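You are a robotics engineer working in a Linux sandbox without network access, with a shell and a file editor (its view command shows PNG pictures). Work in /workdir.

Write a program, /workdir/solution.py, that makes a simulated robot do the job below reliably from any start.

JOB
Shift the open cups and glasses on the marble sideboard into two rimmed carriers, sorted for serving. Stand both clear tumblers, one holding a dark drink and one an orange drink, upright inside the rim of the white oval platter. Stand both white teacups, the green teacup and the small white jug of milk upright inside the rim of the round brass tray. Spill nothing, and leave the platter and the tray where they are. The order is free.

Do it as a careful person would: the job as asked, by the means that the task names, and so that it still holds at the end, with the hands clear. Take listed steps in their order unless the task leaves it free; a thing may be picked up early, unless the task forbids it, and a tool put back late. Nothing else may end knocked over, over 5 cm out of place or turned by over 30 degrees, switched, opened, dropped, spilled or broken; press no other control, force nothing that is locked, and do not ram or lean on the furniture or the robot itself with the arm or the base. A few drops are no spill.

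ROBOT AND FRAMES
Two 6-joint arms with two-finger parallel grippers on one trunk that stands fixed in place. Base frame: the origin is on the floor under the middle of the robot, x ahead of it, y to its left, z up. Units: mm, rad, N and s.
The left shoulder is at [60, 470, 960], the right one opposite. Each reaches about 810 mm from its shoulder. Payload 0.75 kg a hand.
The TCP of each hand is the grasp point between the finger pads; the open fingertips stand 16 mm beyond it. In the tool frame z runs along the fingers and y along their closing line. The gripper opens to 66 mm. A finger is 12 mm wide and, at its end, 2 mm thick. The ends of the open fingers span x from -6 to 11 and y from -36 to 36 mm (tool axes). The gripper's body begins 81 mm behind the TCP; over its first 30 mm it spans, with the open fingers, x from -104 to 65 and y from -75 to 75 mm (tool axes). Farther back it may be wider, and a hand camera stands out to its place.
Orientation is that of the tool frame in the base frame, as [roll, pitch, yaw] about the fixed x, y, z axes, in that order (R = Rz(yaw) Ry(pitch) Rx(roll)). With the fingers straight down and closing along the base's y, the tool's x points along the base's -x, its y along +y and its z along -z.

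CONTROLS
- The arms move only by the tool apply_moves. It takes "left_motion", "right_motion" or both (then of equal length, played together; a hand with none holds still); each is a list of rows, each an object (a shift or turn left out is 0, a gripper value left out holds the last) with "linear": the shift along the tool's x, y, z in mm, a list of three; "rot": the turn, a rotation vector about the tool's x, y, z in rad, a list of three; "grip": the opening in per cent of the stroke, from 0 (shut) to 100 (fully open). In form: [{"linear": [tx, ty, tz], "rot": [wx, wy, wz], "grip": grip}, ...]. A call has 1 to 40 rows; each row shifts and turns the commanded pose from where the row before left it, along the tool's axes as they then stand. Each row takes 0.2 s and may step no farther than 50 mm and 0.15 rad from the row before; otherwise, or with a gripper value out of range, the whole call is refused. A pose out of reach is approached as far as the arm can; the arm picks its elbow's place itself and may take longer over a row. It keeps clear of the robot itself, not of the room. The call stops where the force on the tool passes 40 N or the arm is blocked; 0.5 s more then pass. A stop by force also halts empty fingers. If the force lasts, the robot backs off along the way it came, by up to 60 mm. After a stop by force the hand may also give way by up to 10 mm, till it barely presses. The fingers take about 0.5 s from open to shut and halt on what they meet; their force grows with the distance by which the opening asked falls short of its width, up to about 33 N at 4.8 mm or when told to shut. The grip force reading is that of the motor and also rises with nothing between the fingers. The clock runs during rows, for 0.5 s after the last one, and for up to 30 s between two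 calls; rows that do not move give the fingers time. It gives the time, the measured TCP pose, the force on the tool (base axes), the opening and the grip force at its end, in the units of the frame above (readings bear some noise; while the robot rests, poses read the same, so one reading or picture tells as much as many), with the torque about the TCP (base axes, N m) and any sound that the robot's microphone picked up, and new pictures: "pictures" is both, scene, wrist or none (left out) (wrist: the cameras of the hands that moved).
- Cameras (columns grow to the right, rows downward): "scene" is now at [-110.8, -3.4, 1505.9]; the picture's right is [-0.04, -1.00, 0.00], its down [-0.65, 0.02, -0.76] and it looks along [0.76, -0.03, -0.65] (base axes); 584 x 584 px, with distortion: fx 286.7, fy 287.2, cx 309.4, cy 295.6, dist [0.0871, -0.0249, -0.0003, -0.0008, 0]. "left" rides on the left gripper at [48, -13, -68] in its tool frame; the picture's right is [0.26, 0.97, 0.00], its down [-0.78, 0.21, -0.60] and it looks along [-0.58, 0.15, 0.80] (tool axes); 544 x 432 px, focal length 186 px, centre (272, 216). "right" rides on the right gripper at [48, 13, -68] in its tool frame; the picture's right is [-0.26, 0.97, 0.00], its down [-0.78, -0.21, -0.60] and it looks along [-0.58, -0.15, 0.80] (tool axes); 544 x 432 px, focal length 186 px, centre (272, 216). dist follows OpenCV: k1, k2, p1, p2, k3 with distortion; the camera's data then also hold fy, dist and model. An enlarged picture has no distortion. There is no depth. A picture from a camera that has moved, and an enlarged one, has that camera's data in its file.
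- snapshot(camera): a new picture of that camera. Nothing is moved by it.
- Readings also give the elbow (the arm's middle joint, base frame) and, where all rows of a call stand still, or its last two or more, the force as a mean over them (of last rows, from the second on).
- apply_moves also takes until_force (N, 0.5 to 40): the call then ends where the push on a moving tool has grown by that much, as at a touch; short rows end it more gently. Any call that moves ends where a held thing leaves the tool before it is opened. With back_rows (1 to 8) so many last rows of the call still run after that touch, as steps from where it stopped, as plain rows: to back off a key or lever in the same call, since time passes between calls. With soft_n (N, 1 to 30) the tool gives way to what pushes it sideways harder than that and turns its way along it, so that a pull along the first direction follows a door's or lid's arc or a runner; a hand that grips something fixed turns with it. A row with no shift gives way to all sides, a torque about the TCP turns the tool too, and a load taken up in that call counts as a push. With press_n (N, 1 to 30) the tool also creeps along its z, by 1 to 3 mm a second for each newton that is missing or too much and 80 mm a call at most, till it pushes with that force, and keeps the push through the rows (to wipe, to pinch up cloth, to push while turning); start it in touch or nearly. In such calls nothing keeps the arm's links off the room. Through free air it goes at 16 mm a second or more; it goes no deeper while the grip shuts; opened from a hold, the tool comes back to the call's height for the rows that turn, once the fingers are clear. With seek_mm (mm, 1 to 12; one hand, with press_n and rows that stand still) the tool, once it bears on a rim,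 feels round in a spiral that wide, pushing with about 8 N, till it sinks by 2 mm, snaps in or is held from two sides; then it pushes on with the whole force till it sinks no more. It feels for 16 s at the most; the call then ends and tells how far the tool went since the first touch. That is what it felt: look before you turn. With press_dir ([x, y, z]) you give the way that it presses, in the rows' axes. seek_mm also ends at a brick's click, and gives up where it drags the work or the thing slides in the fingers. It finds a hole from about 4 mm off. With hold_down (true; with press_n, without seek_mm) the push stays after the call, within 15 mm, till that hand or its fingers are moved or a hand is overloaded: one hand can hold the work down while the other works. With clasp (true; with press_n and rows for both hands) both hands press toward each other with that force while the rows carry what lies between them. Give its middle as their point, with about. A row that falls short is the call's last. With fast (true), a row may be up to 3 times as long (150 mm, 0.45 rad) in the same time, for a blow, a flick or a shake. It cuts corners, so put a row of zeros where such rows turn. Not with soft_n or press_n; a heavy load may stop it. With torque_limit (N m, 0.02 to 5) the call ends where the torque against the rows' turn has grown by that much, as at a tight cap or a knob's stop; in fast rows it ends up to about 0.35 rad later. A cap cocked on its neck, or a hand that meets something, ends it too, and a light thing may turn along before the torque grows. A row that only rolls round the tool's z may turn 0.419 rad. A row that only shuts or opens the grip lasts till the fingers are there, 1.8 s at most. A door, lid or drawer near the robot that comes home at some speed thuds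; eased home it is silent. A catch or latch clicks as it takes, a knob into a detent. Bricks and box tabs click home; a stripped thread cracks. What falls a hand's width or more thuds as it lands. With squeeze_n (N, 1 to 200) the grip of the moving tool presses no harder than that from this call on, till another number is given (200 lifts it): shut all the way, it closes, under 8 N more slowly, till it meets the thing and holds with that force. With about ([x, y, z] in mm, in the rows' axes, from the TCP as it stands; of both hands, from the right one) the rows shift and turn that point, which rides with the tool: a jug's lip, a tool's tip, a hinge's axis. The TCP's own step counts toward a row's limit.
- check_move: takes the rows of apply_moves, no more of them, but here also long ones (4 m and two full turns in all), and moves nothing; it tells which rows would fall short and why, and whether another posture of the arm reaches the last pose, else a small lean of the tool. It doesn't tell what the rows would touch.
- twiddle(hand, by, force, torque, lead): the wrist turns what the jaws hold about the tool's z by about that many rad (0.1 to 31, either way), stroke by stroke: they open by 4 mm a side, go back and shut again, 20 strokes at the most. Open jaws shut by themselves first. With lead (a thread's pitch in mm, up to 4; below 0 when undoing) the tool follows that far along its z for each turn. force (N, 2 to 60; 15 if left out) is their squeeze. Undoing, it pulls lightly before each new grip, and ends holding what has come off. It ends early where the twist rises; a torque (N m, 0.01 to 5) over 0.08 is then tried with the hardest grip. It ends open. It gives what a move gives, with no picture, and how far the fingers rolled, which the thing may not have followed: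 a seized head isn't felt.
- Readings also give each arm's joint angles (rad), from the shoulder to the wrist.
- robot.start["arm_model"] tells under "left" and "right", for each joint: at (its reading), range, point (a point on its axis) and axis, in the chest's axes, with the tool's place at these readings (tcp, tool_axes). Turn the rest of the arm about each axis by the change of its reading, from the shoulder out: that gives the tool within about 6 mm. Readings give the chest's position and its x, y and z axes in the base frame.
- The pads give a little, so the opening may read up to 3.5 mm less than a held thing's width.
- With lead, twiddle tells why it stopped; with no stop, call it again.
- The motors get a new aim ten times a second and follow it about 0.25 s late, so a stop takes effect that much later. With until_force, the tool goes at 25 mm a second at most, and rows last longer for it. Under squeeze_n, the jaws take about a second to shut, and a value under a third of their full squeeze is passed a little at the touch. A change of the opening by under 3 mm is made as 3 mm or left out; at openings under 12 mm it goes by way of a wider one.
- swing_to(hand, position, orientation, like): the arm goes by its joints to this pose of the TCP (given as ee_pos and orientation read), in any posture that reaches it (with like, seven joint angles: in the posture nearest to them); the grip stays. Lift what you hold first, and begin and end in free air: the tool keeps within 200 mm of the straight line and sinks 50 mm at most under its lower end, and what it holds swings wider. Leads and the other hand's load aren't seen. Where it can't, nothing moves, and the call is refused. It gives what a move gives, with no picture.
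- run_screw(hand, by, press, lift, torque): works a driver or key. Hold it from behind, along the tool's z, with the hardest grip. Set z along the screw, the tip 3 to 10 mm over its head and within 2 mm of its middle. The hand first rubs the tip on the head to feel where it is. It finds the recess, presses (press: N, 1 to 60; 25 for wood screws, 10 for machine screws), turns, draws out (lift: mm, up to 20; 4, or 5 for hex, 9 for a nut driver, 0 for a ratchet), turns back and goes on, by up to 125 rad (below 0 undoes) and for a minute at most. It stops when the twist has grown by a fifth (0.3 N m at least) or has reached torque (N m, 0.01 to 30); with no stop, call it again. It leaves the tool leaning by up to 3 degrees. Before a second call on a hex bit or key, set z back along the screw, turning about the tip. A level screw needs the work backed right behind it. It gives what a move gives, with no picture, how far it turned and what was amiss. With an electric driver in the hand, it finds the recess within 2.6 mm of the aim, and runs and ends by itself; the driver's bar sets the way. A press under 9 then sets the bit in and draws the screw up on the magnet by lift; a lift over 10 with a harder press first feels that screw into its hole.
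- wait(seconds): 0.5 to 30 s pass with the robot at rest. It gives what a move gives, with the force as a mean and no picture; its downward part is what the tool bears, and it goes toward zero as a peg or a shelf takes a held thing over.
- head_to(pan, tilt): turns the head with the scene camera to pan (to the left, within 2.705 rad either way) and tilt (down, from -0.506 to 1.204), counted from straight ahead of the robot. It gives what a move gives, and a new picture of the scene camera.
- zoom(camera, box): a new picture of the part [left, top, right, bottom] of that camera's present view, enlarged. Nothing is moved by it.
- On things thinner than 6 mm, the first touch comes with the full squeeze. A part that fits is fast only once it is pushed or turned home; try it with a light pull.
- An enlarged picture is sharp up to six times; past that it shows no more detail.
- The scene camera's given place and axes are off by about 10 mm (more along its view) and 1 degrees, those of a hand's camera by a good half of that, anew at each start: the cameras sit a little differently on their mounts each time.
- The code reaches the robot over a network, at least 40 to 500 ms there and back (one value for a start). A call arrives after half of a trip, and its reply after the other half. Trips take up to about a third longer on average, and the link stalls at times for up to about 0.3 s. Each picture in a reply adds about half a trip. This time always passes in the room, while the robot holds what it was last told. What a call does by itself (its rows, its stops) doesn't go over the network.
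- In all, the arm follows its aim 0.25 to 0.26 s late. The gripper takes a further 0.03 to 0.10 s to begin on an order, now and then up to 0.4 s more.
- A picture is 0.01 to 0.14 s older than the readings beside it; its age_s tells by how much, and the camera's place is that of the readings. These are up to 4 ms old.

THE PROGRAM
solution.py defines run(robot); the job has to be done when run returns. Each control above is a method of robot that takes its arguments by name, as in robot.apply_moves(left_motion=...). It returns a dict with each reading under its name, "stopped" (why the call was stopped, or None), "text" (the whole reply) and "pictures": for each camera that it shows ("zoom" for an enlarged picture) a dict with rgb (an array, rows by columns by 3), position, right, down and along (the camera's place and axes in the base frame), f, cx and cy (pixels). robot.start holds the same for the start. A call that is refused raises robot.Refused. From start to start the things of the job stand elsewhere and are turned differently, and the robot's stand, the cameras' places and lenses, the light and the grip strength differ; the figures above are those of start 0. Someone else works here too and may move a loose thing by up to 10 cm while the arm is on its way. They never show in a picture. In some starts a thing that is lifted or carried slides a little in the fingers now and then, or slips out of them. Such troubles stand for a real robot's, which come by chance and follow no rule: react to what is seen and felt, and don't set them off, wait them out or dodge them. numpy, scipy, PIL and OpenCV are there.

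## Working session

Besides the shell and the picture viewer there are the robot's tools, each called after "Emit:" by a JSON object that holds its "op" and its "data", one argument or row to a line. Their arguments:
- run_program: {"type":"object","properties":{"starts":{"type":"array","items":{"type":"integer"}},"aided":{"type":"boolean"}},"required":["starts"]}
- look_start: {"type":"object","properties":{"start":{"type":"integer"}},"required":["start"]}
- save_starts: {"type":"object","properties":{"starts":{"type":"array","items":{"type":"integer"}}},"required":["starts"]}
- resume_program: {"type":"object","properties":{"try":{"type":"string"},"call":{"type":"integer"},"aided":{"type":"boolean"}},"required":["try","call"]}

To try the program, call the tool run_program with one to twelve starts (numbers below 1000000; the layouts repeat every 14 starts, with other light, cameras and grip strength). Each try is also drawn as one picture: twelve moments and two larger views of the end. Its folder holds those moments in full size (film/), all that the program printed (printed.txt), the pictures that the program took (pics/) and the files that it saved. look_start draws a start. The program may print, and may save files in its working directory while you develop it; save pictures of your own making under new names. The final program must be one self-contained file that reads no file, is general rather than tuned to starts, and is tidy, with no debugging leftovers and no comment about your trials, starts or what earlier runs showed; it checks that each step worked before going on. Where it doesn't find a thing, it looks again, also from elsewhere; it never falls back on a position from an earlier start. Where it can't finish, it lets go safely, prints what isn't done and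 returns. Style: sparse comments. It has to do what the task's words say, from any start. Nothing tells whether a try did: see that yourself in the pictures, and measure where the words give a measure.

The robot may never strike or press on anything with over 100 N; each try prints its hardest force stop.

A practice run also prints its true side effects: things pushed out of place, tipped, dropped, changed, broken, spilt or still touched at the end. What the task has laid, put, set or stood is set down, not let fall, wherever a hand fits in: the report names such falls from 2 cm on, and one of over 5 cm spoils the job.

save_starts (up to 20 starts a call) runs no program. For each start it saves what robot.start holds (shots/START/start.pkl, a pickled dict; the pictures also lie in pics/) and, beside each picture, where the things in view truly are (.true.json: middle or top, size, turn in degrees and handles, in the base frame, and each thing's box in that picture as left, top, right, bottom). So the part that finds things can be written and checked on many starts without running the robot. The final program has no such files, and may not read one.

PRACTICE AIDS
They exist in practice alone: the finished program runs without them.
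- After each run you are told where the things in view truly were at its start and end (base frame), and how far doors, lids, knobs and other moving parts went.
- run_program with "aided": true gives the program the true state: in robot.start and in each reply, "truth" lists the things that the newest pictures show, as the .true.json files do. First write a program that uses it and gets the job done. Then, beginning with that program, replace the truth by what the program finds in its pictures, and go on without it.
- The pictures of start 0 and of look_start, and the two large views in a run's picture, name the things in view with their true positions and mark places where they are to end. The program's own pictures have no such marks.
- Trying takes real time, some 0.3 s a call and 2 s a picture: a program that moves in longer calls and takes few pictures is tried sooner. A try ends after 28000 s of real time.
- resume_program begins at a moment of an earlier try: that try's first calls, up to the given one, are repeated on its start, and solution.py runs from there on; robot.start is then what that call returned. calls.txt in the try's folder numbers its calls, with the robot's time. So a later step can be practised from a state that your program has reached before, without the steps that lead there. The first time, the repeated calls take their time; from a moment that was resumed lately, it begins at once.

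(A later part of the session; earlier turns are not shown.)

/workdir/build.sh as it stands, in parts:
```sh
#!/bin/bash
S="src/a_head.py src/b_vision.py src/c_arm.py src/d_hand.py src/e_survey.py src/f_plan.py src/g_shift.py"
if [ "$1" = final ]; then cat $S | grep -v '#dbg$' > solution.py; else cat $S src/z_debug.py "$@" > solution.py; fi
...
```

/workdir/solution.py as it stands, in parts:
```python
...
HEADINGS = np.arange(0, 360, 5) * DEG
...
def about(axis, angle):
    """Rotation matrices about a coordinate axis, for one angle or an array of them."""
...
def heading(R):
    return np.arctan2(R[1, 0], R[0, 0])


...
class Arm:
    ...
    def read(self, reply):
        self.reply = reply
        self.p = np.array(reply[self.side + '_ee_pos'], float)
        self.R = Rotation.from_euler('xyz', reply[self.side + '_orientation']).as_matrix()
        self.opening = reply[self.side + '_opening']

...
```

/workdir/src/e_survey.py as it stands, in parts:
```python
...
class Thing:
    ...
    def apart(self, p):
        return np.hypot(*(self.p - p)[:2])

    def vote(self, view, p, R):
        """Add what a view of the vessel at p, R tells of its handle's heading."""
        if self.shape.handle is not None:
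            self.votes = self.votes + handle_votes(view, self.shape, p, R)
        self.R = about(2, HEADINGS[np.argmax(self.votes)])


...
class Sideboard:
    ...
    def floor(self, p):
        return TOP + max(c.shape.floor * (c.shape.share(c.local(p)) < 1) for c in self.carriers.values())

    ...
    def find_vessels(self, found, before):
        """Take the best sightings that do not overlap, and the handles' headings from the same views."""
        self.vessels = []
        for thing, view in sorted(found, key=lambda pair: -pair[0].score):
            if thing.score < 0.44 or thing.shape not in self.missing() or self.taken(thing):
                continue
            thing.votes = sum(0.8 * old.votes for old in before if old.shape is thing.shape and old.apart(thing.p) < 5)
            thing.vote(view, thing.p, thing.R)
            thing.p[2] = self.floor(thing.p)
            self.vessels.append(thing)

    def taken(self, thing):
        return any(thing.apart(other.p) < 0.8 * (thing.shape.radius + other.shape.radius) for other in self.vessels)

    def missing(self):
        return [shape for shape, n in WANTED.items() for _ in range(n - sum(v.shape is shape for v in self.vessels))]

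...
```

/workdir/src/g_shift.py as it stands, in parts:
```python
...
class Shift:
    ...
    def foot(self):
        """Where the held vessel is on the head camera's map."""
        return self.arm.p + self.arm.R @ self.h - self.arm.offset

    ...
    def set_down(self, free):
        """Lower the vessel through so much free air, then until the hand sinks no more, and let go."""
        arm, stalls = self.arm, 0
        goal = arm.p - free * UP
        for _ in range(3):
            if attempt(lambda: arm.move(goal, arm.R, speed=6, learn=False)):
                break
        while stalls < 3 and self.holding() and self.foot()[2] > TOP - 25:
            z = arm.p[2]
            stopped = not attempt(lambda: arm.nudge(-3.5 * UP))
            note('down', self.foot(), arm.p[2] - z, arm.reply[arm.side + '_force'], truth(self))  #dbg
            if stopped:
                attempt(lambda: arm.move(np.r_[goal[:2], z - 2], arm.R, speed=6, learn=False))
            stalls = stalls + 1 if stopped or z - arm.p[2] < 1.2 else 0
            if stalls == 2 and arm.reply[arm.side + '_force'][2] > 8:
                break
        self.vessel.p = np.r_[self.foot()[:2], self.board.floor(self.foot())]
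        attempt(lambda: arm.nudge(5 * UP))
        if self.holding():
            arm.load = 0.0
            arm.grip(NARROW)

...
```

```bash
cd /workdir && cp -r src src_v4 && python3 - <<'EOF'
import re
p='src/e_survey.py'; s=open(p).read()
old='''            if thing.score < 0.44 or thing.shape not in self.missing() or self.taken(thing):
                continue
            thing.votes = sum(0.8 * old.votes for old in before if old.shape is thing.shape and old.apart(thing.p) < 5)
'''
new='''            same = [old for old in before if old.shape is thing.shape and old.apart(thing.p) < 12]
            if thing.score < (0.35 if same else 0.44) or thing.shape not in self.missing() or self.taken(thing):
                continue
            thing.votes = sum(0.8 * old.votes for old in same)
'''
assert old in s; s=s.replace(old,new)
old='''    def vote(self, view, p, R):
'''
new='''    def put(self, p, turned):
        self.p, self.R = p, about(2, turned) @ self.R
        self.votes = np.roll(self.votes, round(turned / HEADINGS[1]))

    def vote(self, view, p, R):
'''
assert old in s; s=s.replace(old,new)
open(p,'w').write(s)
p='src/g_shift.py'; s=open(p).read()
old='''        self.vessel.p = np.r_[self.foot()[:2], self.board.floor(self.foot())]
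'''
new='''        place = np.r_[self.foot()[:2], self.board.floor(self.foot())]
        self.vessel.put(place, heading(arm.R @ self.H) - heading(self.R))
'''
assert old in s; s=s.replace(old,new)
open(p,'w').write(s)
EOF
./build.sh final; grep -n 'note\|dump\|truth\|open(' solution.py; awk 'length>120' solution.py; python3 -c "
import numpy as np, solution as S
t=S.Thing(S.TUMBLER,[1,2,3]); t.put(np.array([1.,2,3]), np.float64(0.7)); print(t.votes, t.R, sum(0.8*o.votes for o in [t]), np.argmax(t.votes))
t=S.Thing(S.CUP,[1,2,3]); t.votes=np.eye(72)[3]; t.put(np.array([1.,2,3]), np.float64(-0.7)); print(np.argmax(t.votes)*5, S.heading(t.R)/S.DEG)
"; python3 --version; ls runs/020_start66 | head; grep -c SURVEY runs/020_start66/log.txt
```

```text
1432 solution.py
0 [[ 0.76484219 -0.64421769  0.        ]
 [ 0.64421769  0.76484219  0.        ]
 [ 0.          0.          1.        ]] 0.0 0
335 -40.10704565915762
Python 3.13.15
calls.txt
film
film.png
hang001.pkl
hang002.pkl
hang003.pkl
hang004.pkl
hang005.pkl
hang006.pkl
hang007.pkl
7
```

Emit:
{"op": "run_program", "data": {
  "starts": [76,77,78,79,80,81,82,83,84,85,86,87]
}}

```text
start 76: the program ran to its end; ended at 564 s after 355 calls; force stops 0; side effects: none; picture: runs/021_start76/film.png
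truly, at the start (base frame, mm): tumbler middle [566.0, -489.0, 976.0], turned 89.0 degrees; platter top [535.0, -210.0, 936.0], turned 0.0 degrees; tumbler middle [382.0, -408.0, 976.0], turned 175.0 degrees; teacup middle [396.0, -633.0, 961.0], turned 30.0 degrees; brass tray top [520.0, 90.0, 933.0], turned -90.0 degrees; teacup middle [398.0, 332.0, 961.0], turned 29.0 degrees; teacup middle [530.0, 342.0, 961.0], turned 90.0 degrees; milk jug middle [453.0, 531.0, 980.0], turned 90.0 degrees; drawer key middle [365.0, 40.0, 842.0], turned to -0.0 degrees (shut 0.0, open 90.0); candle drawer ring middle [352.0, -695.0, 832.0], turned to 0.0 degrees (shut 0.0, open 120.0); brass tray middle [520.0, 90.0, 943.0], turned -90.0 degrees; silk daisy middle [547.0, 357.0, 1181.0], turned -90.0 degrees; silk marigold middle [588.0, 319.0, 1181.0], turned -90.0 degrees; silk marigold middle [570.0, 344.0, 1212.0], turned -90.0 degrees; silk marigold middle [609.0, 308.0, 1205.0], turned -90.0 degrees; silk marigold middle [546.0, 409.0, 1181.0], turned -90.0 degrees
truly, at the end (base frame, mm): tumbler middle [484.0, -209.0, 982.0], turned 136.0 degrees; tumbler middle [592.0, -213.0, 982.0], turned -168.0 degrees; teacup middle [520.0, 8.0, 965.0], turned 83.0 degrees; teacup middle [612.0, 78.0, 965.0], turned -46.0 degrees; teacup middle [527.0, 192.0, 965.0], turned 34.0 degrees; milk jug middle [422.0, 106.0, 984.0], turned 96.0 degrees; candle drawer ring middle [352.0, -695.0, 832.0], turned to 0.0 degrees (shut 0.0, open 120.0); linen drawer ring middle [352.0, 795.0, 832.0], turned to 0.0 degrees (shut 0.0, open 120.0); silk marigold middle [551.0, 481.0, 1183.0], turned -90.0 degrees; silk marigold middle [546.0, 409.0, 1181.0], turned -90.0 degrees; silk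 marigold middle [583.0, 514.0, 1183.0], turned -90.0 degrees; silk marigold middle [545.0, 436.0, 1219.0], turned -90.0 degrees; silk marigold middle [572.0, 487.0, 1217.0], turned -90.0 degrees
truly, parts that move: drawer key turns from 0 (shut) to 90 (open) degrees: -0 at the start, -0 to -0 on the way, -0 at the end; candle drawer ring turns from 0 (shut) to 120 (open) degrees: 0 at the start, 0 to 0 on the way, 0 at the end; linen drawer ring turns from 0 (shut) to 120 (open) degrees: 0 at the start, 0 to 0 on the way, 0 at the end; silver drawer ring turns from 0 (shut) to 120 (open) degrees: 0 at the start, 0 to 0 on the way, 0 at the end; candle drawer slides from 0 (shut) to 400 (open) mm: 0 at the start, 0 to 0 on the way, 0 at the end; silver drawer slides from 0 (shut) to 400 (open) mm: 0 at the start, 0 to 0 on the way, 0 at the end
All six vessels stand on their carriers.

start 77: the program ran to its end; ended at 545 s after 334 calls; force stops 0; side effects: none; picture: runs/021_start77/film.png
truly, at the start (base frame, mm): tumbler middle [512.0, -317.0, 976.0], turned 104.0 degrees; platter top [435.0, -110.0, 936.0], turned 0.0 degrees; tumbler middle [298.0, -334.0, 976.0], turned -56.0 degrees; teacup middle [310.0, -526.0, 961.0], turned -110.0 degrees; brass tray top [438.0, 196.0, 933.0], turned -179.0 degrees; teacup middle [310.0, 442.0, 961.0], turned 90.0 degrees; teacup middle [430.0, 442.0, 961.0], turned 90.0 degrees; milk jug middle [342.0, 607.0, 980.0], turned -118.0 degrees; brass tray middle [438.0, 196.0, 943.0], turned -179.0 degrees; silk marigold middle [488.0, 419.0, 1181.0], turned -90.0 degrees; silk marigold middle [584.0, -377.0, 1182.0], turned -90.0 degrees; silk marigold middle [509.0, 408.0, 1205.0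], turned -90.0 degrees; silk daisy middle [447.0, 457.0, 1181.0], turned -90.0 degrees; silk marigold middle [579.0, -324.0, 1181.0], turned -90.0 degrees; silk marigold middle [578.0, -350.0, 1208.0], turned -90.0 degrees; silk marigold middle [470.0, 444.0, 1212.0], turned -90.0 degrees
truly, at the end (base frame, mm): tumbler middle [385.0, -106.0, 982.0], turned 124.0 degrees; tumbler middle [486.0, -110.0, 982.0], turned -44.0 degrees; teacup middle [418.0, 113.0, 965.0], turned 25.0 degrees; brass tray top [438.0, 196.0, 933.0], turned -179.0 degrees; teacup middle [531.0, 169.0, 965.0], turned 79.0 degrees; teacup middle [492.0, 286.0, 965.0], turned 9.0 degrees; milk jug middle [334.0, 236.0, 984.0], turned -148.0 degrees; silk marigold middle [451.0, 581.0, 1183.0], turned -90.0 degrees; silk marigold middle [446.0, 509.0, 1181.0], turned -90.0 degrees; silk marigold middle [445.0, 536.0, 1219.0], turned -90.0 degrees; silk marigold middle [483.0, 614.0, 1183.0], turned -90.0 degrees; silk daisy middle [447.0, 457.0, 1181.0], turned -90.0 degrees; silk marigold middle [472.0, 587.0, 1217.0], turned -90.0 degrees; silver drawer ring middle [252.0, 435.0, 832.0], turned to 0.0 degrees (shut 0.0, open 120.0); silk marigold middle [467.0, 485.0, 1241.0], turned -90.0 degrees; silk marigold middle [470.0, 444.0, 1212.0], turned -90.0 degrees
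truly, parts that move: candle drawer ring turns from 0 (shut) to 120 (open) degrees: 0 at the start, 0 to 0 on the way, 0 at the end; silver drawer ring turns from 0 (shut) to 120 (open) degrees: 0 at the start, 0 to 0 on the way, 0 at the end; drawer key turns from 0 (shut) to 90 (open) degrees: -0 at the start, -0 to -0 on the way, -0 at the end; silver drawer slides from 0 (shut) to 400 (open) mm: 0 at the start, 0 to 0 on the way, 0 at the end; candle drawer slides from 0 (shut) to 400 (open) mm: 0 at the start, 0 to 0 on the way, 0 at the end; silver drawer ring turns from 0 (shut) to 120 (open) degrees: 0 at the start, 0 to 0 on the way, 0 at the end; silver drawer ring turns from 0 (shut) to 120 (open) degrees: 0 at the start, 0 to 0 on the way, 0 at the end
All six vessels stand on their carriers.

start 78: the program ran to its end; ended at 577 s after 346 calls; force stops 0; side effects: none; picture: runs/021_start78/film.png
truly, at the start (base frame, mm): tumbler middle [516.0, -344.0, 976.0], turned 93.0 degrees; platter top [535.0, -110.0, 936.0], turned 0.0 degrees; tumbler middle [385.0, -336.0, 976.0], turned -88.0 degrees; teacup middle [467.0, -498.0, 961.0], turned 38.0 degrees; brass tray top [520.0, 190.0, 933.0], turned -90.0 degrees; teacup middle [410.0, 442.0, 961.0], turned 90.0 degrees; teacup middle [530.0, 442.0, 961.0], turned 90.0 degrees; milk jug middle [529.0, 707.0, 980.0], turned 4.0 degrees; brass tray middle [520.0, 190.0, 943.0], turned -90.0 degrees; drawer key middle [365.0, 140.0, 842.0], turned to -0.0 degrees (shut 0.0, open 90.0); silk daisy middle [547.0, 457.0, 1181.0], turned -90.0 degrees; silk marigold middle [588.0, 419.0, 1181.0], turned -90.0 degrees; candle drawer ring middle [352.0, -595.0, 832.0], turned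 to 0.0 degrees (shut 0.0, open 120.0); silk marigold middle [570.0, 444.0, 1212.0], turned -90.0 degrees; silk marigold middle [609.0, 408.0, 1205.0], turned -90.0 degrees; silk marigold middle [684.0, -377.0, 1182.0], turned -90.0 degrees
truly, at the end (base frame, mm): tumbler middle [479.0, -109.0, 982.0], turned 116.0 degrees; platter top [535.0, -110.0, 936.0], turned 0.0 degrees; tumbler middle [586.0, -107.0, 982.0], turned -70.0 degrees; teacup middle [465.0, 111.0, 965.0], turned 149.0 degrees; brass tray top [520.0, 190.0, 933.0], turned -90.0 degrees; teacup middle [612.0, 156.0, 965.0], turned 70.0 degrees; teacup middle [568.0, 285.0, 965.0], turned 29.0 degrees; milk jug middle [451.0, 225.0, 984.0], turned -33.0 degrees; candle drawer ring middle [352.0, -595.0, 832.0], turned to 0.0 degrees (shut 0.0, open 120.0); silk marigold middle [551.0, 581.0, 1183.0], turned -90.0 degrees; silk marigold middle [546.0, 509.0, 1181.0], turned -90.0 degrees; silk marigold middle [545.0, 536.0, 1219.0], turned -90.0 degrees; silver drawer ring middle [352.0, 435.0, 832.0], turned to 0.0 degrees (shut 0.0, open 120.0); silk daisy middle [547.0, 457.0, 1181.0], turned -90.0 degrees; silk marigold middle [583.0, 614.0, 1183.0], turned -90.0 degrees; silk marigold middle [572.0, 587.0, 1217.0], turned -90.0 degrees
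truly, parts that move: drawer key turns from 0 (shut) to 90 (open) degrees: -0 at the start, -0 to -0 on the way, -0 at the end; candle drawer ring turns from 0 (shut) to 120 (open) degrees: 0 at the start, 0 to 0 on the way, 0 at the end; silver drawer ring turns from 0 (shut) to 120 (open) degrees: 0 at the start, 0 to 0 on the way, 0 at the end; silver drawer slides from 0 (shut) to 400 (open) mm: 0 at the start, 0 to 0 on the way, 0 at the end; candle drawer slides from 0 (shut) to 400 (open) mm: 0 at the start, 0 to 0 on the way, 0 at the end; linen drawer ring turns from 0 (shut) to 120 (open) degrees: 0 at the start, 0 to 0 on the way, 0 at the end; linen drawer slides from 0 (shut) to 400 (open) mm: 0 at the start, 0 to 0 on the way, 0 at the end
All six vessels stand on their carriers.

start 79: the program ran to its end; ended at 647 s after 333 calls; force stops 0; side effects: none; picture: runs/021_start79/film.png
truly, at the start (base frame, mm): tumbler middle [534.0, -350.0, 976.0], turned 98.0 degrees; platter top [485.0, -160.0, 936.0], turned 0.0 degrees; tumbler middle [358.0, -350.0, 976.0], turned -156.0 degrees; teacup middle [511.0, -552.0, 961.0], turned -84.0 degrees; brass tray top [470.0, 140.0, 933.0], turned -90.0 degrees; teacup middle [349.0, 397.0, 961.0], turned -145.0 degrees; teacup middle [480.0, 392.0, 961.0], turned 90.0 degrees; milk jug middle [353.0, 616.0, 980.0], turned 95.0 degrees; candle drawer ring middle [302.0, -645.0, 832.0], turned to 0.0 degrees (shut 0.0, open 120.0); brass tray middle [470.0, 140.0, 943.0], turned -90.0 degrees; drawer key middle [315.0, 90.0, 842.0], turned to -0.0 degrees (shut 0.0, open 90.0); silk marigold middle [538.0, 369.0, 1181.0], turned -90.0 degrees; silk daisy middle [497.0, 407.0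, 1181.0], turned -90.0 degrees; silk marigold middle [520.0, 394.0, 1212.0], turned -90.0 degrees; silk marigold middle [559.0, 358.0, 1205.0], turned -90.0 degrees; silk daisy middle [594.0, 362.0, 1183.0], turned -90.0 degrees
truly, at the end (base frame, mm): tumbler middle [431.0, -157.0, 982.0], turned 119.0 degrees; platter top [485.0, -160.0, 936.0], turned 0.0 degrees; tumbler middle [536.0, -157.0, 982.0], turned -140.0 degrees; teacup middle [456.0, 55.0, 965.0], turned 21.0 degrees; brass tray top [470.0, 140.0, 933.0], turned -90.0 degrees; teacup middle [559.0, 113.0, 965.0], turned -172.0 degrees; teacup middle [514.0, 234.0, 965.0], turned 13.0 degrees; milk jug middle [397.0, 168.0, 984.0], turned -14.0 degrees; candle drawer ring middle [302.0, -645.0, 832.0], turned to 0.0 degrees (shut 0.0, open 120.0); silk marigold middle [501.0, 531.0, 1183.0], turned -90.0 degrees; silk marigold middle [496.0, 459.0, 1181.0], turned -90.0 degrees; silk marigold middle [495.0, 486.0, 1219.0], turned -90.0 degrees; silk marigold middle [533.0, 564.0, 1183.0], turned -90.0 degrees; silk marigold middle [522.0, 537.0, 1217.0], turned -90.0 degrees; linen drawer ring middle [302.0, 845.0, 832.0], turned to 0.0 degrees (shut 0.0, open 120.0); silk daisy middle [497.0, 407.0, 1181.0], turned -90.0 degrees
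truly, parts that move: candle drawer ring turns from 0 (shut) to 120 (open) degrees: 0 at the start, 0 to 0 on the way, 0 at the end; drawer key turns from 0 (shut) to 90 (open) degrees: -0 at the start, -0 to -0 on the way, -0 at the end; silver drawer ring turns from 0 (shut) to 120 (open) degrees: 0 at the start, 0 to 0 on the way, 0 at the end; linen drawer ring turns from 0 (shut) to 120 (open) degrees: 0 at the start, 0 to 0 on the way, 0 at the end; silver drawer slides from 0 (shut) to 400 (open) mm: 0 at the start, 0 to 0 on the way, 0 at the end; candle drawer slides from 0 (shut) to 400 (open) mm: 0 at the start, 0 to 0 on the way, 0 at the end
All six vessels stand on their carriers.

start 80: the program ran to its end; ended at 646 s after 387 calls; force stops 0; side effects: none; picture: runs/021_start80/film.png
truly, at the start (base frame, mm): tumbler middle [614.0, -449.0, 976.0], turned 66.0 degrees; platter top [535.0, -160.0, 936.0], turned 0.0 degrees; tumbler middle [395.0, -346.0, 976.0], turned 100.0 degrees; teacup middle [463.0, -557.0, 961.0], turned -86.0 degrees; brass tray top [520.0, 140.0, 933.0], turned -90.0 degrees; teacup middle [410.0, 392.0, 961.0], turned 90.0 degrees; teacup middle [530.0, 392.0, 961.0], turned 90.0 degrees; milk jug middle [488.0, 622.0, 980.0], turned 79.0 degrees; drawer key middle [365.0, 90.0, 842.0], turned to -0.0 degrees (shut 0.0, open 90.0); brass tray middle [520.0, 140.0, 943.0], turned -90.0 degrees; silver drawer ring middle [352.0, -185.0, 832.0], turned to 0.0 degrees (shut 0.0, open 120.0); serving platter middle [535.0, -160.0, 944.0], turned 0.0 degrees; silk daisy middle [547.0, 407.0, 1181.0], turned -90.0 degrees; silk marigold middle [588.0, 369.0, 1181.0], turned -90.0 degrees;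 silk marigold middle [570.0, 394.0, 1212.0], turned -90.0 degrees; silk marigold middle [609.0, 358.0, 1205.0], turned -90.0 degrees
truly, at the end (base frame, mm): tumbler middle [490.0, -159.0, 982.0], turned 116.0 degrees; tumbler middle [595.0, -161.0, 982.0], turned 114.0 degrees; teacup middle [509.0, 51.0, 965.0], turned 8.0 degrees; brass tray top [520.0, 140.0, 933.0], turned -90.0 degrees; teacup middle [612.0, 119.0, 965.0], turned 74.0 degrees; teacup middle [558.0, 237.0, 965.0], turned 15.0 degrees; milk jug middle [453.0, 171.0, 984.0], turned 2.0 degrees; candle drawer ring middle [352.0, -645.0, 832.0], turned to 0.0 degrees (shut 0.0, open 120.0); silk marigold middle [551.0, 531.0, 1183.0], turned -90.0 degrees; silk marigold middle [546.0, 459.0, 1181.0], turned -90.0 degrees; linen drawer ring middle [352.0, 845.0, 832.0], turned to 0.0 degrees (shut 0.0, open 120.0); silk marigold middle [545.0, 486.0, 1219.0], turned -90.0 degrees; silk marigold middle [583.0, 564.0, 1183.0], turned -90.0 degrees; silk marigold middle [572.0, 537.0, 1217.0], turned -90.0 degrees; silk daisy middle [547.0, 407.0, 1181.0], turned -90.0 degrees; silver drawer ring middle [352.0, 385.0, 832.0], turned to 0.0 degrees (shut 0.0, open 120.0)
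truly, parts that move: drawer key turns from 0 (shut) to 90 (open) degrees: -0 at the start, -0 to -0 on the way, -0 at the end; silver drawer ring turns from 0 (shut) to 120 (open) degrees: 0 at the start, 0 to 0 on the way, 0 at the end; linen drawer ring turns from 0 (shut) to 120 (open) degrees: 0 at the start, 0 to 0 on the way, 0 at the end; candle drawer ring turns from 0 (shut) to 120 (open) degrees: 0 at the start, 0 to 0 on the way, 0 at the end; silver drawer slides from 0 (shut) to 400 (open) mm: 0 at the start, 0 to 0 on the way, 0 at the end; candle drawer slides from 0 (shut) to 400 (open) mm: 0 at the start, 0 to 0 on the way, 0 at the end
Trouble: the milk jug has slid in the fingers.
All six vessels stand on their carriers.

start 81: the program ran to its end; ended at 808 s after 471 calls; force stops 0; side effects: spilled 5 ml or g; something was spilt; picture: runs/021_start81/film.png
truly, at the start (base frame, mm): tumbler middle [566.0, -396.0, 976.0], turned 2.0 degrees; platter top [535.0, -160.0, 936.0], turned 0.0 degrees; tumbler middle [424.0, -364.0, 976.0], turned 34.0 degrees; teacup middle [522.0, -522.0, 961.0], turned 84.0 degrees; brass tray top [520.0, 140.0, 933.0], turned -90.0 degrees; teacup middle [396.0, 387.0, 961.0], turned -109.0 degrees; teacup middle [530.0, 392.0, 961.0], turned 90.0 degrees; milk jug middle [435.0, 583.0, 980.0], turned 154.0 degrees; candle drawer ring middle [352.0, -645.0, 832.0], turned to 0.0 degrees (shut 0.0, open 120.0); drawer key middle [365.0, 90.0, 842.0], turned to -0.0 degrees (shut 0.0, open 90.0); brass tray middle [520.0, 140.0, 943.0], turned -90.0 degrees; silk daisy middle [547.0, 407.0, 1181.0], turned -90.0 degrees; silk marigold middle [588.0, 369.0, 1181.0], turned -90.0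 degrees; silk marigold middle [570.0, 394.0, 1212.0], turned -90.0 degrees; silk marigold middle [609.0, 358.0, 1205.0], turned -90.0 degrees; silver drawer ring middle [352.0, 385.0, 832.0], turned to 0.0 degrees (shut 0.0, open 120.0)
truly, at the end (base frame, mm): tumbler middle [485.0, -159.0, 982.0], turned 41.0 degrees; platter top [536.0, -158.0, 936.0], turned 0.0 degrees; tumbler middle [586.0, -161.0, 982.0], turned 59.0 degrees; teacup middle [475.0, 55.0, 965.0], turned 161.0 degrees; brass tray top [520.0, 140.0, 933.0], turned -90.0 degrees; teacup middle [593.0, 114.0, 965.0], turned -176.0 degrees; teacup middle [554.0, 221.0, 965.0], turned -44.0 degrees; milk jug middle [431.0, 183.0, 984.0], turned 94.0 degrees; candle drawer ring middle [352.0, -645.0, 832.0], turned to 0.0 degrees (shut 0.0, open 120.0); silk marigold middle [551.0, 531.0, 1183.0], turned -90.0 degrees; silk marigold middle [546.0, 459.0, 1181.0], turned -90.0 degrees; linen drawer ring middle [352.0, 845.0, 832.0], turned to 0.0 degrees (shut 0.0, open 120.0); silk marigold middle [545.0, 486.0, 1219.0], turned -90.0 degrees; silk marigold middle [583.0, 564.0, 1183.0], turned -90.0 degrees; silk marigold middle [572.0, 537.0, 1217.0], turned -90.0 degrees; silk daisy middle [547.0, 407.0, 1181.0], turned -90.0 degrees
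truly, parts that move: candle drawer ring turns from 0 (shut) to 120 (open) degrees: 0 at the start, 0 to 0 on the way, 0 at the end; drawer key turns from 0 (shut) to 90 (open) degrees: -0 at the start, -0 to -0 on the way, -0 at the end; silver drawer ring turns from 0 (shut) to 120 (open) degrees: 0 at the start, 0 to 0 on the way, 0 at the end; linen drawer ring turns from 0 (shut) to 120 (open) degrees: 0 at the start, 0 to 0 on the way, 0 at the end; candle drawer slides from 0 (shut) to 400 (open) mm: 0 at the start, 0 to 0 on the way, 0 at the end; silver drawer slides from 0 (shut) to 400 (open) mm: 0 at the start, 0 to 0 on the way, 0 at the end
Trouble: the right arm was stopped: stopped in row 13 (right hand): the held thing left the tool; the commanded pose is now the measured one.
Trouble: the teacup is 55 mm from where it was.
Trouble: the left arm was stopped: stopped in row 17 (left hand): the held thing left the tool; the commanded pose is now the measured one.
Trouble: the milk jug has slid in the fingers.
All six vessels stand on their carriers.

start 82: the program ran to its end; ended at 613 s after 355 calls; force stops 0; side effects: none; picture: runs/021_start82/film.png
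truly, at the start (base frame, mm): tumbler middle [449.0, -464.0, 976.0], turned -84.0 degrees; platter top [435.0, -210.0, 936.0], turned 0.0 degrees; tumbler middle [336.0, -440.0, 976.0], turned 143.0 degrees; teacup middle [404.0, -588.0, 961.0], turned -149.0 degrees; brass tray top [420.0, 90.0, 933.0], turned -90.0 degrees; teacup middle [302.0, 349.0, 961.0], turned 149.0 degrees; teacup middle [430.0, 342.0, 961.0], turned 90.0 degrees; milk jug middle [304.0, 576.0, 980.0], turned 100.0 degrees; brass tray middle [420.0, 90.0, 943.0], turned -90.0 degrees; silk marigold middle [488.0, 319.0, 1181.0], turned -90.0 degrees; serving platter middle [435.0, -210.0, 944.0], turned 0.0 degrees; drawer key middle [265.0, 40.0, 842.0], turned to -0.0 degrees (shut 0.0, open 90.0); silk daisy middle [447.0, 357.0, 1181.0], turned -90.0 degrees; silk marigold middle [509.0, 308.0, 1205.0], turned -90.0 degrees; silk marigold middle [470.0, 344.0, 1212.0], turned -90.0 degrees; silk daisy middle [544.0, 312.0, 1183.0], turned -90.0 degrees
truly, at the end (base frame, mm): tumbler middle [389.0, -206.0, 982.0], turned -30.0 degrees; tumbler middle [489.0, -207.0, 982.0], turned 153.0 degrees; teacup middle [440.0, -11.0, 965.0], turned -43.0 degrees; teacup middle [502.0, 97.0, 965.0], turned 165.0 degrees; teacup middle [340.0, 79.0, 965.0], turned -7.0 degrees; milk jug middle [434.0, 189.0, 984.0], turned 18.0 degrees; silk marigold middle [451.0, 481.0, 1183.0], turned -90.0 degrees; candle drawer ring middle [252.0, -695.0, 832.0], turned to 0.0 degrees (shut 0.0, open 120.0); silk marigold middle [483.0, 514.0, 1183.0], turned -90.0 degrees; linen drawer ring middle [252.0, 795.0, 832.0], turned to 0.0 degrees (shut 0.0, open 120.0); silk marigold middle [446.0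, 409.0, 1181.0], turned -90.0 degrees; silk marigold middle [472.0, 487.0, 1217.0], turned -90.0 degrees; silk marigold middle [445.0, 436.0, 1219.0], turned -90.0 degrees; silk daisy middle [447.0, 357.0, 1181.0], turned -90.0 degrees; silk marigold middle [517.0, 517.0, 1213.0], turned -90.0 degrees; silk marigold middle [555.0, 520.0, 1184.0], turned -90.0 degrees
truly, parts that move: drawer key turns from 0 (shut) to 90 (open) degrees: -0 at the start, -0 to -0 on the way, -0 at the end; linen drawer ring turns from 0 (shut) to 120 (open) degrees: 0 at the start, 0 to 0 on the way, 0 at the end; silver drawer ring turns from 0 (shut) to 120 (open) degrees: 0 at the start, 0 to 0 on the way, 0 at the end; candle drawer ring turns from 0 (shut) to 120 (open) degrees: 0 at the start, 0 to 0 on the way, 0 at the end; candle drawer slides from 0 (shut) to 400 (open) mm: 0 at the start, 0 to 0 on the way, 0 at the end; silver drawer slides from 0 (shut) to 400 (open) mm: 0 at the start, 0 to 0 on the way, 0 at the end
Trouble: the teacup is 56 mm from where it was.
All six vessels stand on their carriers.

start 83: the program ran to its end; ended at 517 s after 341 calls; force stops 0; side effects: none; picture: runs/021_start83/film.png
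truly, at the start (base frame, mm): tumbler middle [526.0, -481.0, 976.0], turned -56.0 degrees; platter top [485.0, -160.0, 936.0], turned 0.0 degrees; tumbler middle [328.0, -352.0, 976.0], turned 76.0 degrees; teacup middle [355.0, -539.0, 961.0], turned 20.0 degrees; brass tray top [470.0, 140.0, 933.0], turned -90.0 degrees; teacup middle [357.0, 466.0, 961.0], turned 91.0 degrees; teacup middle [480.0, 392.0, 961.0], turned 90.0 degrees; milk jug middle [347.0, 598.0, 980.0], turned 93.0 degrees; brass tray middle [470.0, 140.0, 943.0], turned -90.0 degrees; candle drawer ring middle [302.0, -645.0, 832.0], turned to 0.0 degrees (shut 0.0, open 120.0); drawer key middle [315.0, 90.0, 842.0], turned to -0.0 degrees (shut 0.0, open 90.0); silk marigold middle [538.0, 369.0, 1181.0], turned -90.0 degrees; silk daisy middle [497.0, 407.0, 1181.0], turned -90.0 degrees; silk marigold middle [520.0, 394.0, 1212.0], turned -90.0 degrees; silk marigold middle [559.0, 358.0, 1205.0], turned -90.0 degrees; silk daisy middle [594.0, 362.0, 1183.0], turned -90.0 degrees
truly, at the end (base frame, mm): tumbler middle [436.0, -160.0, 982.0], turned -16.0 degrees; tumbler middle [539.0, -157.0, 982.0], turned 94.0 degrees; teacup middle [437.0, 61.0, 965.0], turned 98.0 degrees; brass tray top [470.0, 140.0, 933.0], turned -90.0 degrees; teacup middle [567.0, 118.0, 965.0], turned 60.0 degrees; teacup middle [527.0, 237.0, 965.0], turned 10.0 degrees; milk jug middle [409.0, 183.0, 984.0], turned 8.0 degrees; candle drawer ring middle [302.0, -645.0, 832.0], turned to 0.0 degrees (shut 0.0, open 120.0); silk marigold middle [501.0, 531.0, 1183.0], turned -90.0 degrees; silk marigold middle [496.0, 459.0, 1181.0], turned -90.0 degrees; silk marigold middle [495.0, 486.0, 1219.0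], turned -90.0 degrees; silk marigold middle [533.0, 564.0, 1183.0], turned -90.0 degrees; linen drawer ring middle [302.0, 845.0, 832.0], turned to 0.0 degrees (shut 0.0, open 120.0); silk marigold middle [522.0, 537.0, 1217.0], turned -90.0 degrees; silk daisy middle [497.0, 407.0, 1181.0], turned -90.0 degrees; silver drawer ring middle [302.0, 385.0, 832.0], turned to 0.0 degrees (shut 0.0, open 120.0)
truly, parts that move: candle drawer ring turns from 0 (shut) to 120 (open) degrees: 0 at the start, 0 to 0 on the way, 0 at the end; drawer key turns from 0 (shut) to 90 (open) degrees: -0 at the start, -0 to -0 on the way, -0 at the end; linen drawer ring turns from 0 (shut) to 120 (open) degrees: 0 at the start, 0 to 0 on the way, 0 at the end; silver drawer ring turns from 0 (shut) to 120 (open) degrees: 0 at the start, 0 to 0 on the way, 0 at the end; silver drawer slides from 0 (shut) to 400 (open) mm: 0 at the start, 0 to 0 on the way, 0 at the end; candle drawer slides from 0 (shut) to 400 (open) mm: 0 at the start, 0 to 0 on the way, 0 at the end; silver drawer ring turns from 0 (shut) to 120 (open) degrees: 0 at the start, 0 to 0 on the way, 0 at the end; silver drawer ring turns from 0 (shut) to 120 (open) degrees: 0 at the start, 0 to 0 on the way, 0 at the end
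All six vessels stand on their carriers.

start 84: the program ran to its end; ended at 726 s after 407 calls; force stops 0; side effects: none; picture: runs/021_start84/film.png
truly, at the start (base frame, mm): tumbler middle [588.0, -481.0, 976.0], turned 116.0 degrees; platter top [535.0, -210.0, 936.0], turned 0.0 degrees; tumbler middle [389.0, -412.0, 976.0], turned -61.0 degrees; teacup middle [423.0, -550.0, 961.0], turned 83.0 degrees; brass tray top [520.0, 90.0, 933.0], turned -90.0 degrees; teacup middle [389.0, 342.0, 961.0], turned 88.0 degrees; teacup middle [530.0, 342.0, 961.0], turned 90.0 degrees; milk jug middle [434.0, 552.0, 980.0], turned -101.0 degrees; drawer key middle [365.0, 40.0, 842.0], turned to -0.0 degrees (shut 0.0, open 90.0); brass tray middle [520.0, 90.0, 943.0], turned -90.0 degrees; candle drawer ring middle [352.0, -695.0, 832.0], turned to 0.0 degrees (shut 0.0, open 120.0); silk daisy middle [547.0, 357.0, 1181.0], turned -90.0 degrees; silk marigold middle [588.0, 319.0, 1181.0], turned -90.0 degrees; silk marigold middle [570.0, 344.0, 1212.0], turned -90.0 degrees; silk marigold middle [609.0, 308.0, 1205.0], turned -90.0 degrees; silk marigold middle [546.0, 409.0, 1181.0], turned -90.0 degrees
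truly, at the end (base frame, mm): tumbler middle [489.0, -212.0, 982.0], turned 162.0 degrees; tumbler middle [588.0, -211.0, 982.0], turned -39.0 degrees; teacup middle [510.0, -1.0, 965.0], turned 169.0 degrees; brass tray top [520.0, 90.0, 933.0], turned -90.0 degrees; teacup middle [622.0, 94.0, 965.0], turned 66.0 degrees; teacup middle [531.0, 180.0, 965.0], turned 3.0 degrees; milk jug middle [423.0, 107.0, 984.0], turned 127.0 degrees; candle drawer ring middle [352.0, -695.0, 832.0], turned to 0.0 degrees (shut 0.0, open 120.0); linen drawer ring middle [352.0, 795.0, 832.0], turned to 0.0 degrees (shut 0.0, open 120.0); silk marigold middle [551.0, 481.0, 1183.0], turned -90.0 degrees; silk marigold middle [546.0, 409.0, 1181.0], turned -90.0 degrees; silk marigold middle [583.0, 514.0, 1183.0], turned -90.0 degrees; silk marigold middle [545.0, 436.0, 1219.0], turned -90.0 degrees; silk marigold middle [572.0, 487.0, 1217.0], turned -90.0 degrees
truly, parts that move: drawer key turns from 0 (shut) to 90 (open) degrees: -0 at the start, -0 to -0 on the way, -0 at the end; candle drawer ring turns from 0 (shut) to 120 (open) degrees: 0 at the start, 0 to 0 on the way, 0 at the end; linen drawer ring turns from 0 (shut) to 120 (open) degrees: 0 at the start, 0 to 0 on the way, 0 at the end; silver drawer ring turns from 0 (shut) to 120 (open) degrees: 0 at the start, 0 to 0 on the way, 0 at the end; candle drawer slides from 0 (shut) to 400 (open) mm: 0 at the start, 0 to 0 on the way, 0 at the end; silver drawer slides from 0 (shut) to 400 (open) mm: 0 at the start, 0 to 0 on the way, 0 at the end
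Trouble: the left arm was stopped: stopped in row 11 (left hand): the held thing left the tool; the commanded pose is now the measured one.
Trouble: the milk jug has slid in the fingers.
All six vessels stand on their carriers.

start 85: the program ran to its end; ended at 706 s after 388 calls; force stops 0; side effects: none; picture: runs/021_start85/film.png
truly, at the start (base frame, mm): tumbler middle [482.0, -372.0, 976.0], turned 179.0 degrees; platter top [485.0, -160.0, 936.0], turned 0.0 degrees; tumbler middle [343.0, -428.0, 976.0], turned 170.0 degrees; teacup middle [469.0, -510.0, 961.0], turned 54.0 degrees; brass tray top [470.0, 140.0, 933.0], turned -90.0 degrees; teacup middle [336.0, 404.0, 961.0], turned -103.0 degrees; teacup middle [480.0, 392.0, 961.0], turned 90.0 degrees; milk jug middle [382.0, 603.0, 980.0], turned 131.0 degrees; serving platter middle [485.0, -160.0, 944.0], turned 0.0 degrees; brass tray middle [470.0, 140.0, 943.0], turned -90.0 degrees; drawer key middle [315.0, 90.0, 842.0], turned to -0.0 degrees (shut 0.0, open 90.0); silver drawer ring middle [302.0, -185.0, 832.0], turned to 0.0 degrees (shut 0.0, open 120.0); silk daisy middle [497.0, 407.0, 1181.0], turned -90.0 degrees; silk marigold middle [538.0, 369.0, 1181.0], turned -90.0 degrees; silk marigold middle [520.0, 394.0, 1212.0], turned -90.0 degrees; silk marigold middle [559.0, 358.0, 1205.0], turned -90.0 degrees
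truly, at the end (base frame, mm): tumbler middle [448.0, -158.0, 982.0], turned -137.0 degrees; tumbler middle [531.0, -163.0, 982.0], turned -179.0 degrees; teacup middle [449.0, 59.0, 965.0], turned 74.0 degrees; brass tray top [470.0, 140.0, 933.0], turned -90.0 degrees; teacup middle [565.0, 109.0, 965.0], turned -110.0 degrees; teacup middle [501.0, 240.0, 965.0], turned 17.0 degrees; milk jug middle [365.0, 167.0, 984.0], turned 88.0 degrees; silk marigold middle [501.0, 531.0, 1183.0], turned -90.0 degrees; candle drawer ring middle [302.0, -645.0, 832.0], turned to 0.0 degrees (shut 0.0, open 120.0); silk marigold middle [496.0, 459.0, 1181.0], turned -90.0 degrees; silk marigold middle [495.0, 486.0, 1219.0], turned -90.0 degrees; silk marigold middle [533.0, 564.0, 1183.0], turned -90.0 degrees; silk marigold middle [522.0, 537.0, 1217.0], turned -90.0 degrees; linen drawer ring middle [302.0, 845.0, 832.0], turned to 0.0 degrees (shut 0.0, open 120.0); silk daisy middle [497.0, 407.0, 1181.0], turned -90.0 degrees; silver drawer ring middle [302.0, 385.0, 832.0], turned to 0.0 degrees (shut 0.0, open 120.0)
truly, parts that move: drawer key turns from 0 (shut) to 90 (open) degrees: -0 at the start, -0 to -0 on the way, -0 at the end; silver drawer ring turns from 0 (shut) to 120 (open) degrees: 0 at the start, 0 to 0 on the way, 0 at the end; candle drawer ring turns from 0 (shut) to 120 (open) degrees: 0 at the start, 0 to 0 on the way, 0 at the end; linen drawer ring turns from 0 (shut) to 120 (open) degrees: 0 at the start, 0 to 0 on the way, 0 at the end; silver drawer slides from 0 (shut) to 400 (open) mm: 0 at the start, 0 to 0 on the way, 0 at the end; candle drawer slides from 0 (shut) to 400 (open) mm: 0 at the start, 0 to 0 on the way, 0 at the end
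Trouble: the tumbler has slid in the fingers.
All six vessels stand on their carriers.

start 86: the program ran to its end; ended at 529 s after 347 calls; force stops 0; side effects: none; picture: runs/021_start86/film.png
truly, at the start (base frame, mm): tumbler middle [570.0, -397.0, 976.0], turned 86.0 degrees; platter top [535.0, -110.0, 936.0], turned 0.0 degrees; tumbler middle [457.0, -359.0, 976.0], turned -122.0 degrees; teacup middle [541.0, -496.0, 961.0], turned -180.0 degrees; brass tray top [520.0, 190.0, 933.0], turned -90.0 degrees; teacup middle [399.0, 458.0, 961.0], turned -134.0 degrees; teacup middle [530.0, 442.0, 961.0], turned 90.0 degrees; milk jug middle [429.0, 651.0, 980.0], turned -16.0 degrees; brass tray middle [520.0, 190.0, 943.0], turned -90.0 degrees; drawer key middle [365.0, 140.0, 842.0], turned to -0.0 degrees (shut 0.0, open 90.0); silk daisy middle [547.0, 457.0, 1181.0], turned -90.0 degrees; silk marigold middle [588.0, 419.0, 1181.0], turned -90.0 degrees; candle drawer ring middle [352.0, -595.0, 832.0], turned to 0.0 degrees (shut 0.0, open 120.0); silk marigold middle [570.0, 444.0, 1212.0], turned -90.0 degrees; silk marigold middle [609.0, 408.0, 1205.0], turned -90.0 degrees; silk marigold middle [546.0, 509.0, 1181.0], turned -90.0 degrees
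truly, at the end (base frame, mm): tumbler middle [492.0, -114.0, 982.0], turned 103.0 degrees; platter top [535.0, -110.0, 936.0], turned 0.0 degrees; tumbler middle [594.0, -112.0, 982.0], turned -98.0 degrees; teacup middle [475.0, 112.0, 965.0], turned -169.0 degrees; brass tray top [520.0, 190.0, 933.0], turned -90.0 degrees; teacup middle [597.0, 148.0, 965.0], turned -180.0 degrees; teacup middle [578.0, 280.0, 965.0], turned 18.0 degrees; milk jug middle [452.0, 226.0, 984.0], turned -40.0 degrees; candle drawer ring middle [352.0, -595.0, 832.0], turned to 0.0 degrees (shut 0.0, open 120.0); silk marigold middle [551.0, 581.0, 1183.0], turned -90.0 degrees; silk marigold middle [546.0, 509.0, 1181.0], turned -90.0 degrees; silk marigold middle [545.0, 536.0, 1219.0], turned -90.0 degrees; silk daisy middle [547.0, 457.0, 1181.0], turned -90.0 degrees; silver drawer ring middle [352.0, 435.0, 832.0], turned to 0.0 degrees (shut 0.0, open 120.0); silk marigold middle [583.0, 614.0, 1183.0], turned -90.0 degrees; silk marigold middle [572.0, 587.0, 1217.0], turned -90.0 degrees
truly, parts that move: drawer key turns from 0 (shut) to 90 (open) degrees: -0 at the start, -0 to -0 on the way, -0 at the end; candle drawer ring turns from 0 (shut) to 120 (open) degrees: 0 at the start, 0 to 0 on the way, 0 at the end; silver drawer ring turns from 0 (shut) to 120 (open) degrees: 0 at the start, 0 to 0 on the way, 0 at the end; linen drawer ring turns from 0 (shut) to 120 (open) degrees: 0 at the start, 0 to 0 on the way, 0 at the end; silver drawer slides from 0 (shut) to 400 (open) mm: 0 at the start, 0 to 0 on the way, 0 at the end; candle drawer slides from 0 (shut) to 400 (open) mm: 0 at the start, 0 to 0 on the way, 0 at the end
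All six vessels stand on their carriers.

start 87: the program ran to its end; ended at 1162 s after 564 calls; force stops 0; side effects: platter was pushed out of place; picture: runs/021_start87/film.png
truly, at the start (base frame, mm): tumbler middle [590.0, -451.0, 976.0], turned 153.0 degrees; platter top [535.0, -160.0, 936.0], turned 0.0 degrees; tumbler middle [447.0, -347.0, 976.0], turned -172.0 degrees; teacup middle [397.0, -566.0, 961.0], turned -143.0 degrees; brass tray top [520.0, 140.0, 933.0], turned -90.0 degrees; teacup middle [403.0, 421.0, 961.0], turned 55.0 degrees; teacup middle [530.0, 392.0, 961.0], turned 90.0 degrees; milk jug middle [501.0, 656.0, 980.0], turned 46.0 degrees; candle drawer ring middle [352.0, -645.0, 832.0], turned to 0.0 degrees (shut 0.0, open 120.0); drawer key middle [365.0, 90.0, 842.0], turned to -0.0 degrees (shut 0.0, open 90.0); brass tray middle [520.0, 140.0, 943.0], turned -90.0 degrees; silk daisy middle [547.0, 407.0, 1181.0], turned -90.0 degrees; silk marigold middle [588.0, 369.0, 1181.0], turned -90.0 degrees; silk marigold middle [570.0, 394.0, 1212.0], turned -90.0 degrees; silk marigold middle [609.0, 358.0, 1205.0], turned -90.0 degrees; silver drawer ring middle [352.0, 385.0, 832.0], turned to 0.0 degrees (shut 0.0, open 120.0)
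truly, at the end (base frame, mm): platter top [540.0, -54.0, 952.0], turned 8.0 degrees; tumbler middle [562.0, -212.0, 976.0], turned -163.0 degrees; teacup middle [397.0, -566.0, 961.0], turned -143.0 degrees; brass tray top [520.0, 141.0, 933.0], turned -90.0 degrees; teacup middle [403.0, 421.0, 961.0], turned 55.0 degrees; teacup middle [487.0, 359.0, 961.0], turned 80.0 degrees; milk jug middle [501.0, 656.0, 980.0], turned 46.0 degrees; candle drawer ring middle [352.0, -645.0, 832.0], turned to 0.0 degrees (shut 0.0, open 120.0); silk marigold middle [551.0, 531.0, 1183.0], turned -90.0 degrees; silk marigold middle [546.0, 459.0, 1181.0], turned -90.0 degrees; linen drawer ring middle [352.0, 845.0, 832.0], turned to 0.0 degrees (shut 0.0, open 120.0); silk marigold middle [545.0, 486.0, 1219.0], turned -90.0 degrees; silk marigold middle [583.0, 564.0, 1183.0], turned -90.0 degrees; silk marigold middle [572.0, 537.0, 1217.0], turned -90.0 degrees; silver drawer ring middle [352.0, 385.0, 832.0], turned to 0.0 degrees (shut 0.0, open 120.0); silk daisy middle [547.0, 407.0, 1181.0], turned -90.0 degrees
truly, parts that move: candle drawer ring turns from 0 (shut) to 120 (open) degrees: 0 at the start, 0 to 0 on the way, 0 at the end; drawer key turns from 0 (shut) to 90 (open) degrees: -0 at the start, -0 to -0 on the way, -0 at the end; silver drawer ring turns from 0 (shut) to 120 (open) degrees: 0 at the start, 0 to 0 on the way, 0 at the end; linen drawer ring turns from 0 (shut) to 120 (open) degrees: 0 at the start, 0 to 0 on the way, 0 at the end; candle drawer slides from 0 (shut) to 400 (open) mm: 0 at the start, 0 to 0 on the way, 0 at the end; silver drawer slides from 0 (shut) to 400 (open) mm: 0 at the start, 0 to 0 on the way, 0 at the end
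Trouble: the tumbler has slid in the fingers.
Trouble: the platter is not seen where it was.
Trouble: the platter is not seen where it was.
Trouble: the platter is not seen where it was.
Trouble: the platter is not seen where it was.
Trouble: the platter is not seen where it was.
Trouble: the platter is not seen where it was.
Trouble: the platter is not seen where it was.
Trouble: the platter is not seen where it was.
Trouble: the platter is not seen where it was.
Trouble: the platter is not seen where it was.
Trouble: the platter is not seen where it was.
Trouble: the platter is not seen where it was.
Trouble: the platter is not seen where it was.
Trouble: the platter is not seen where it was.
Trouble: the platter is not seen where it was.
Trouble: the platter is not seen where it was.
Not done. Not on its carrier: ['teacup', 'tumbler', 'tumbler', 'teacup', 'teacup', 'milk jug']. Not found: [].
```

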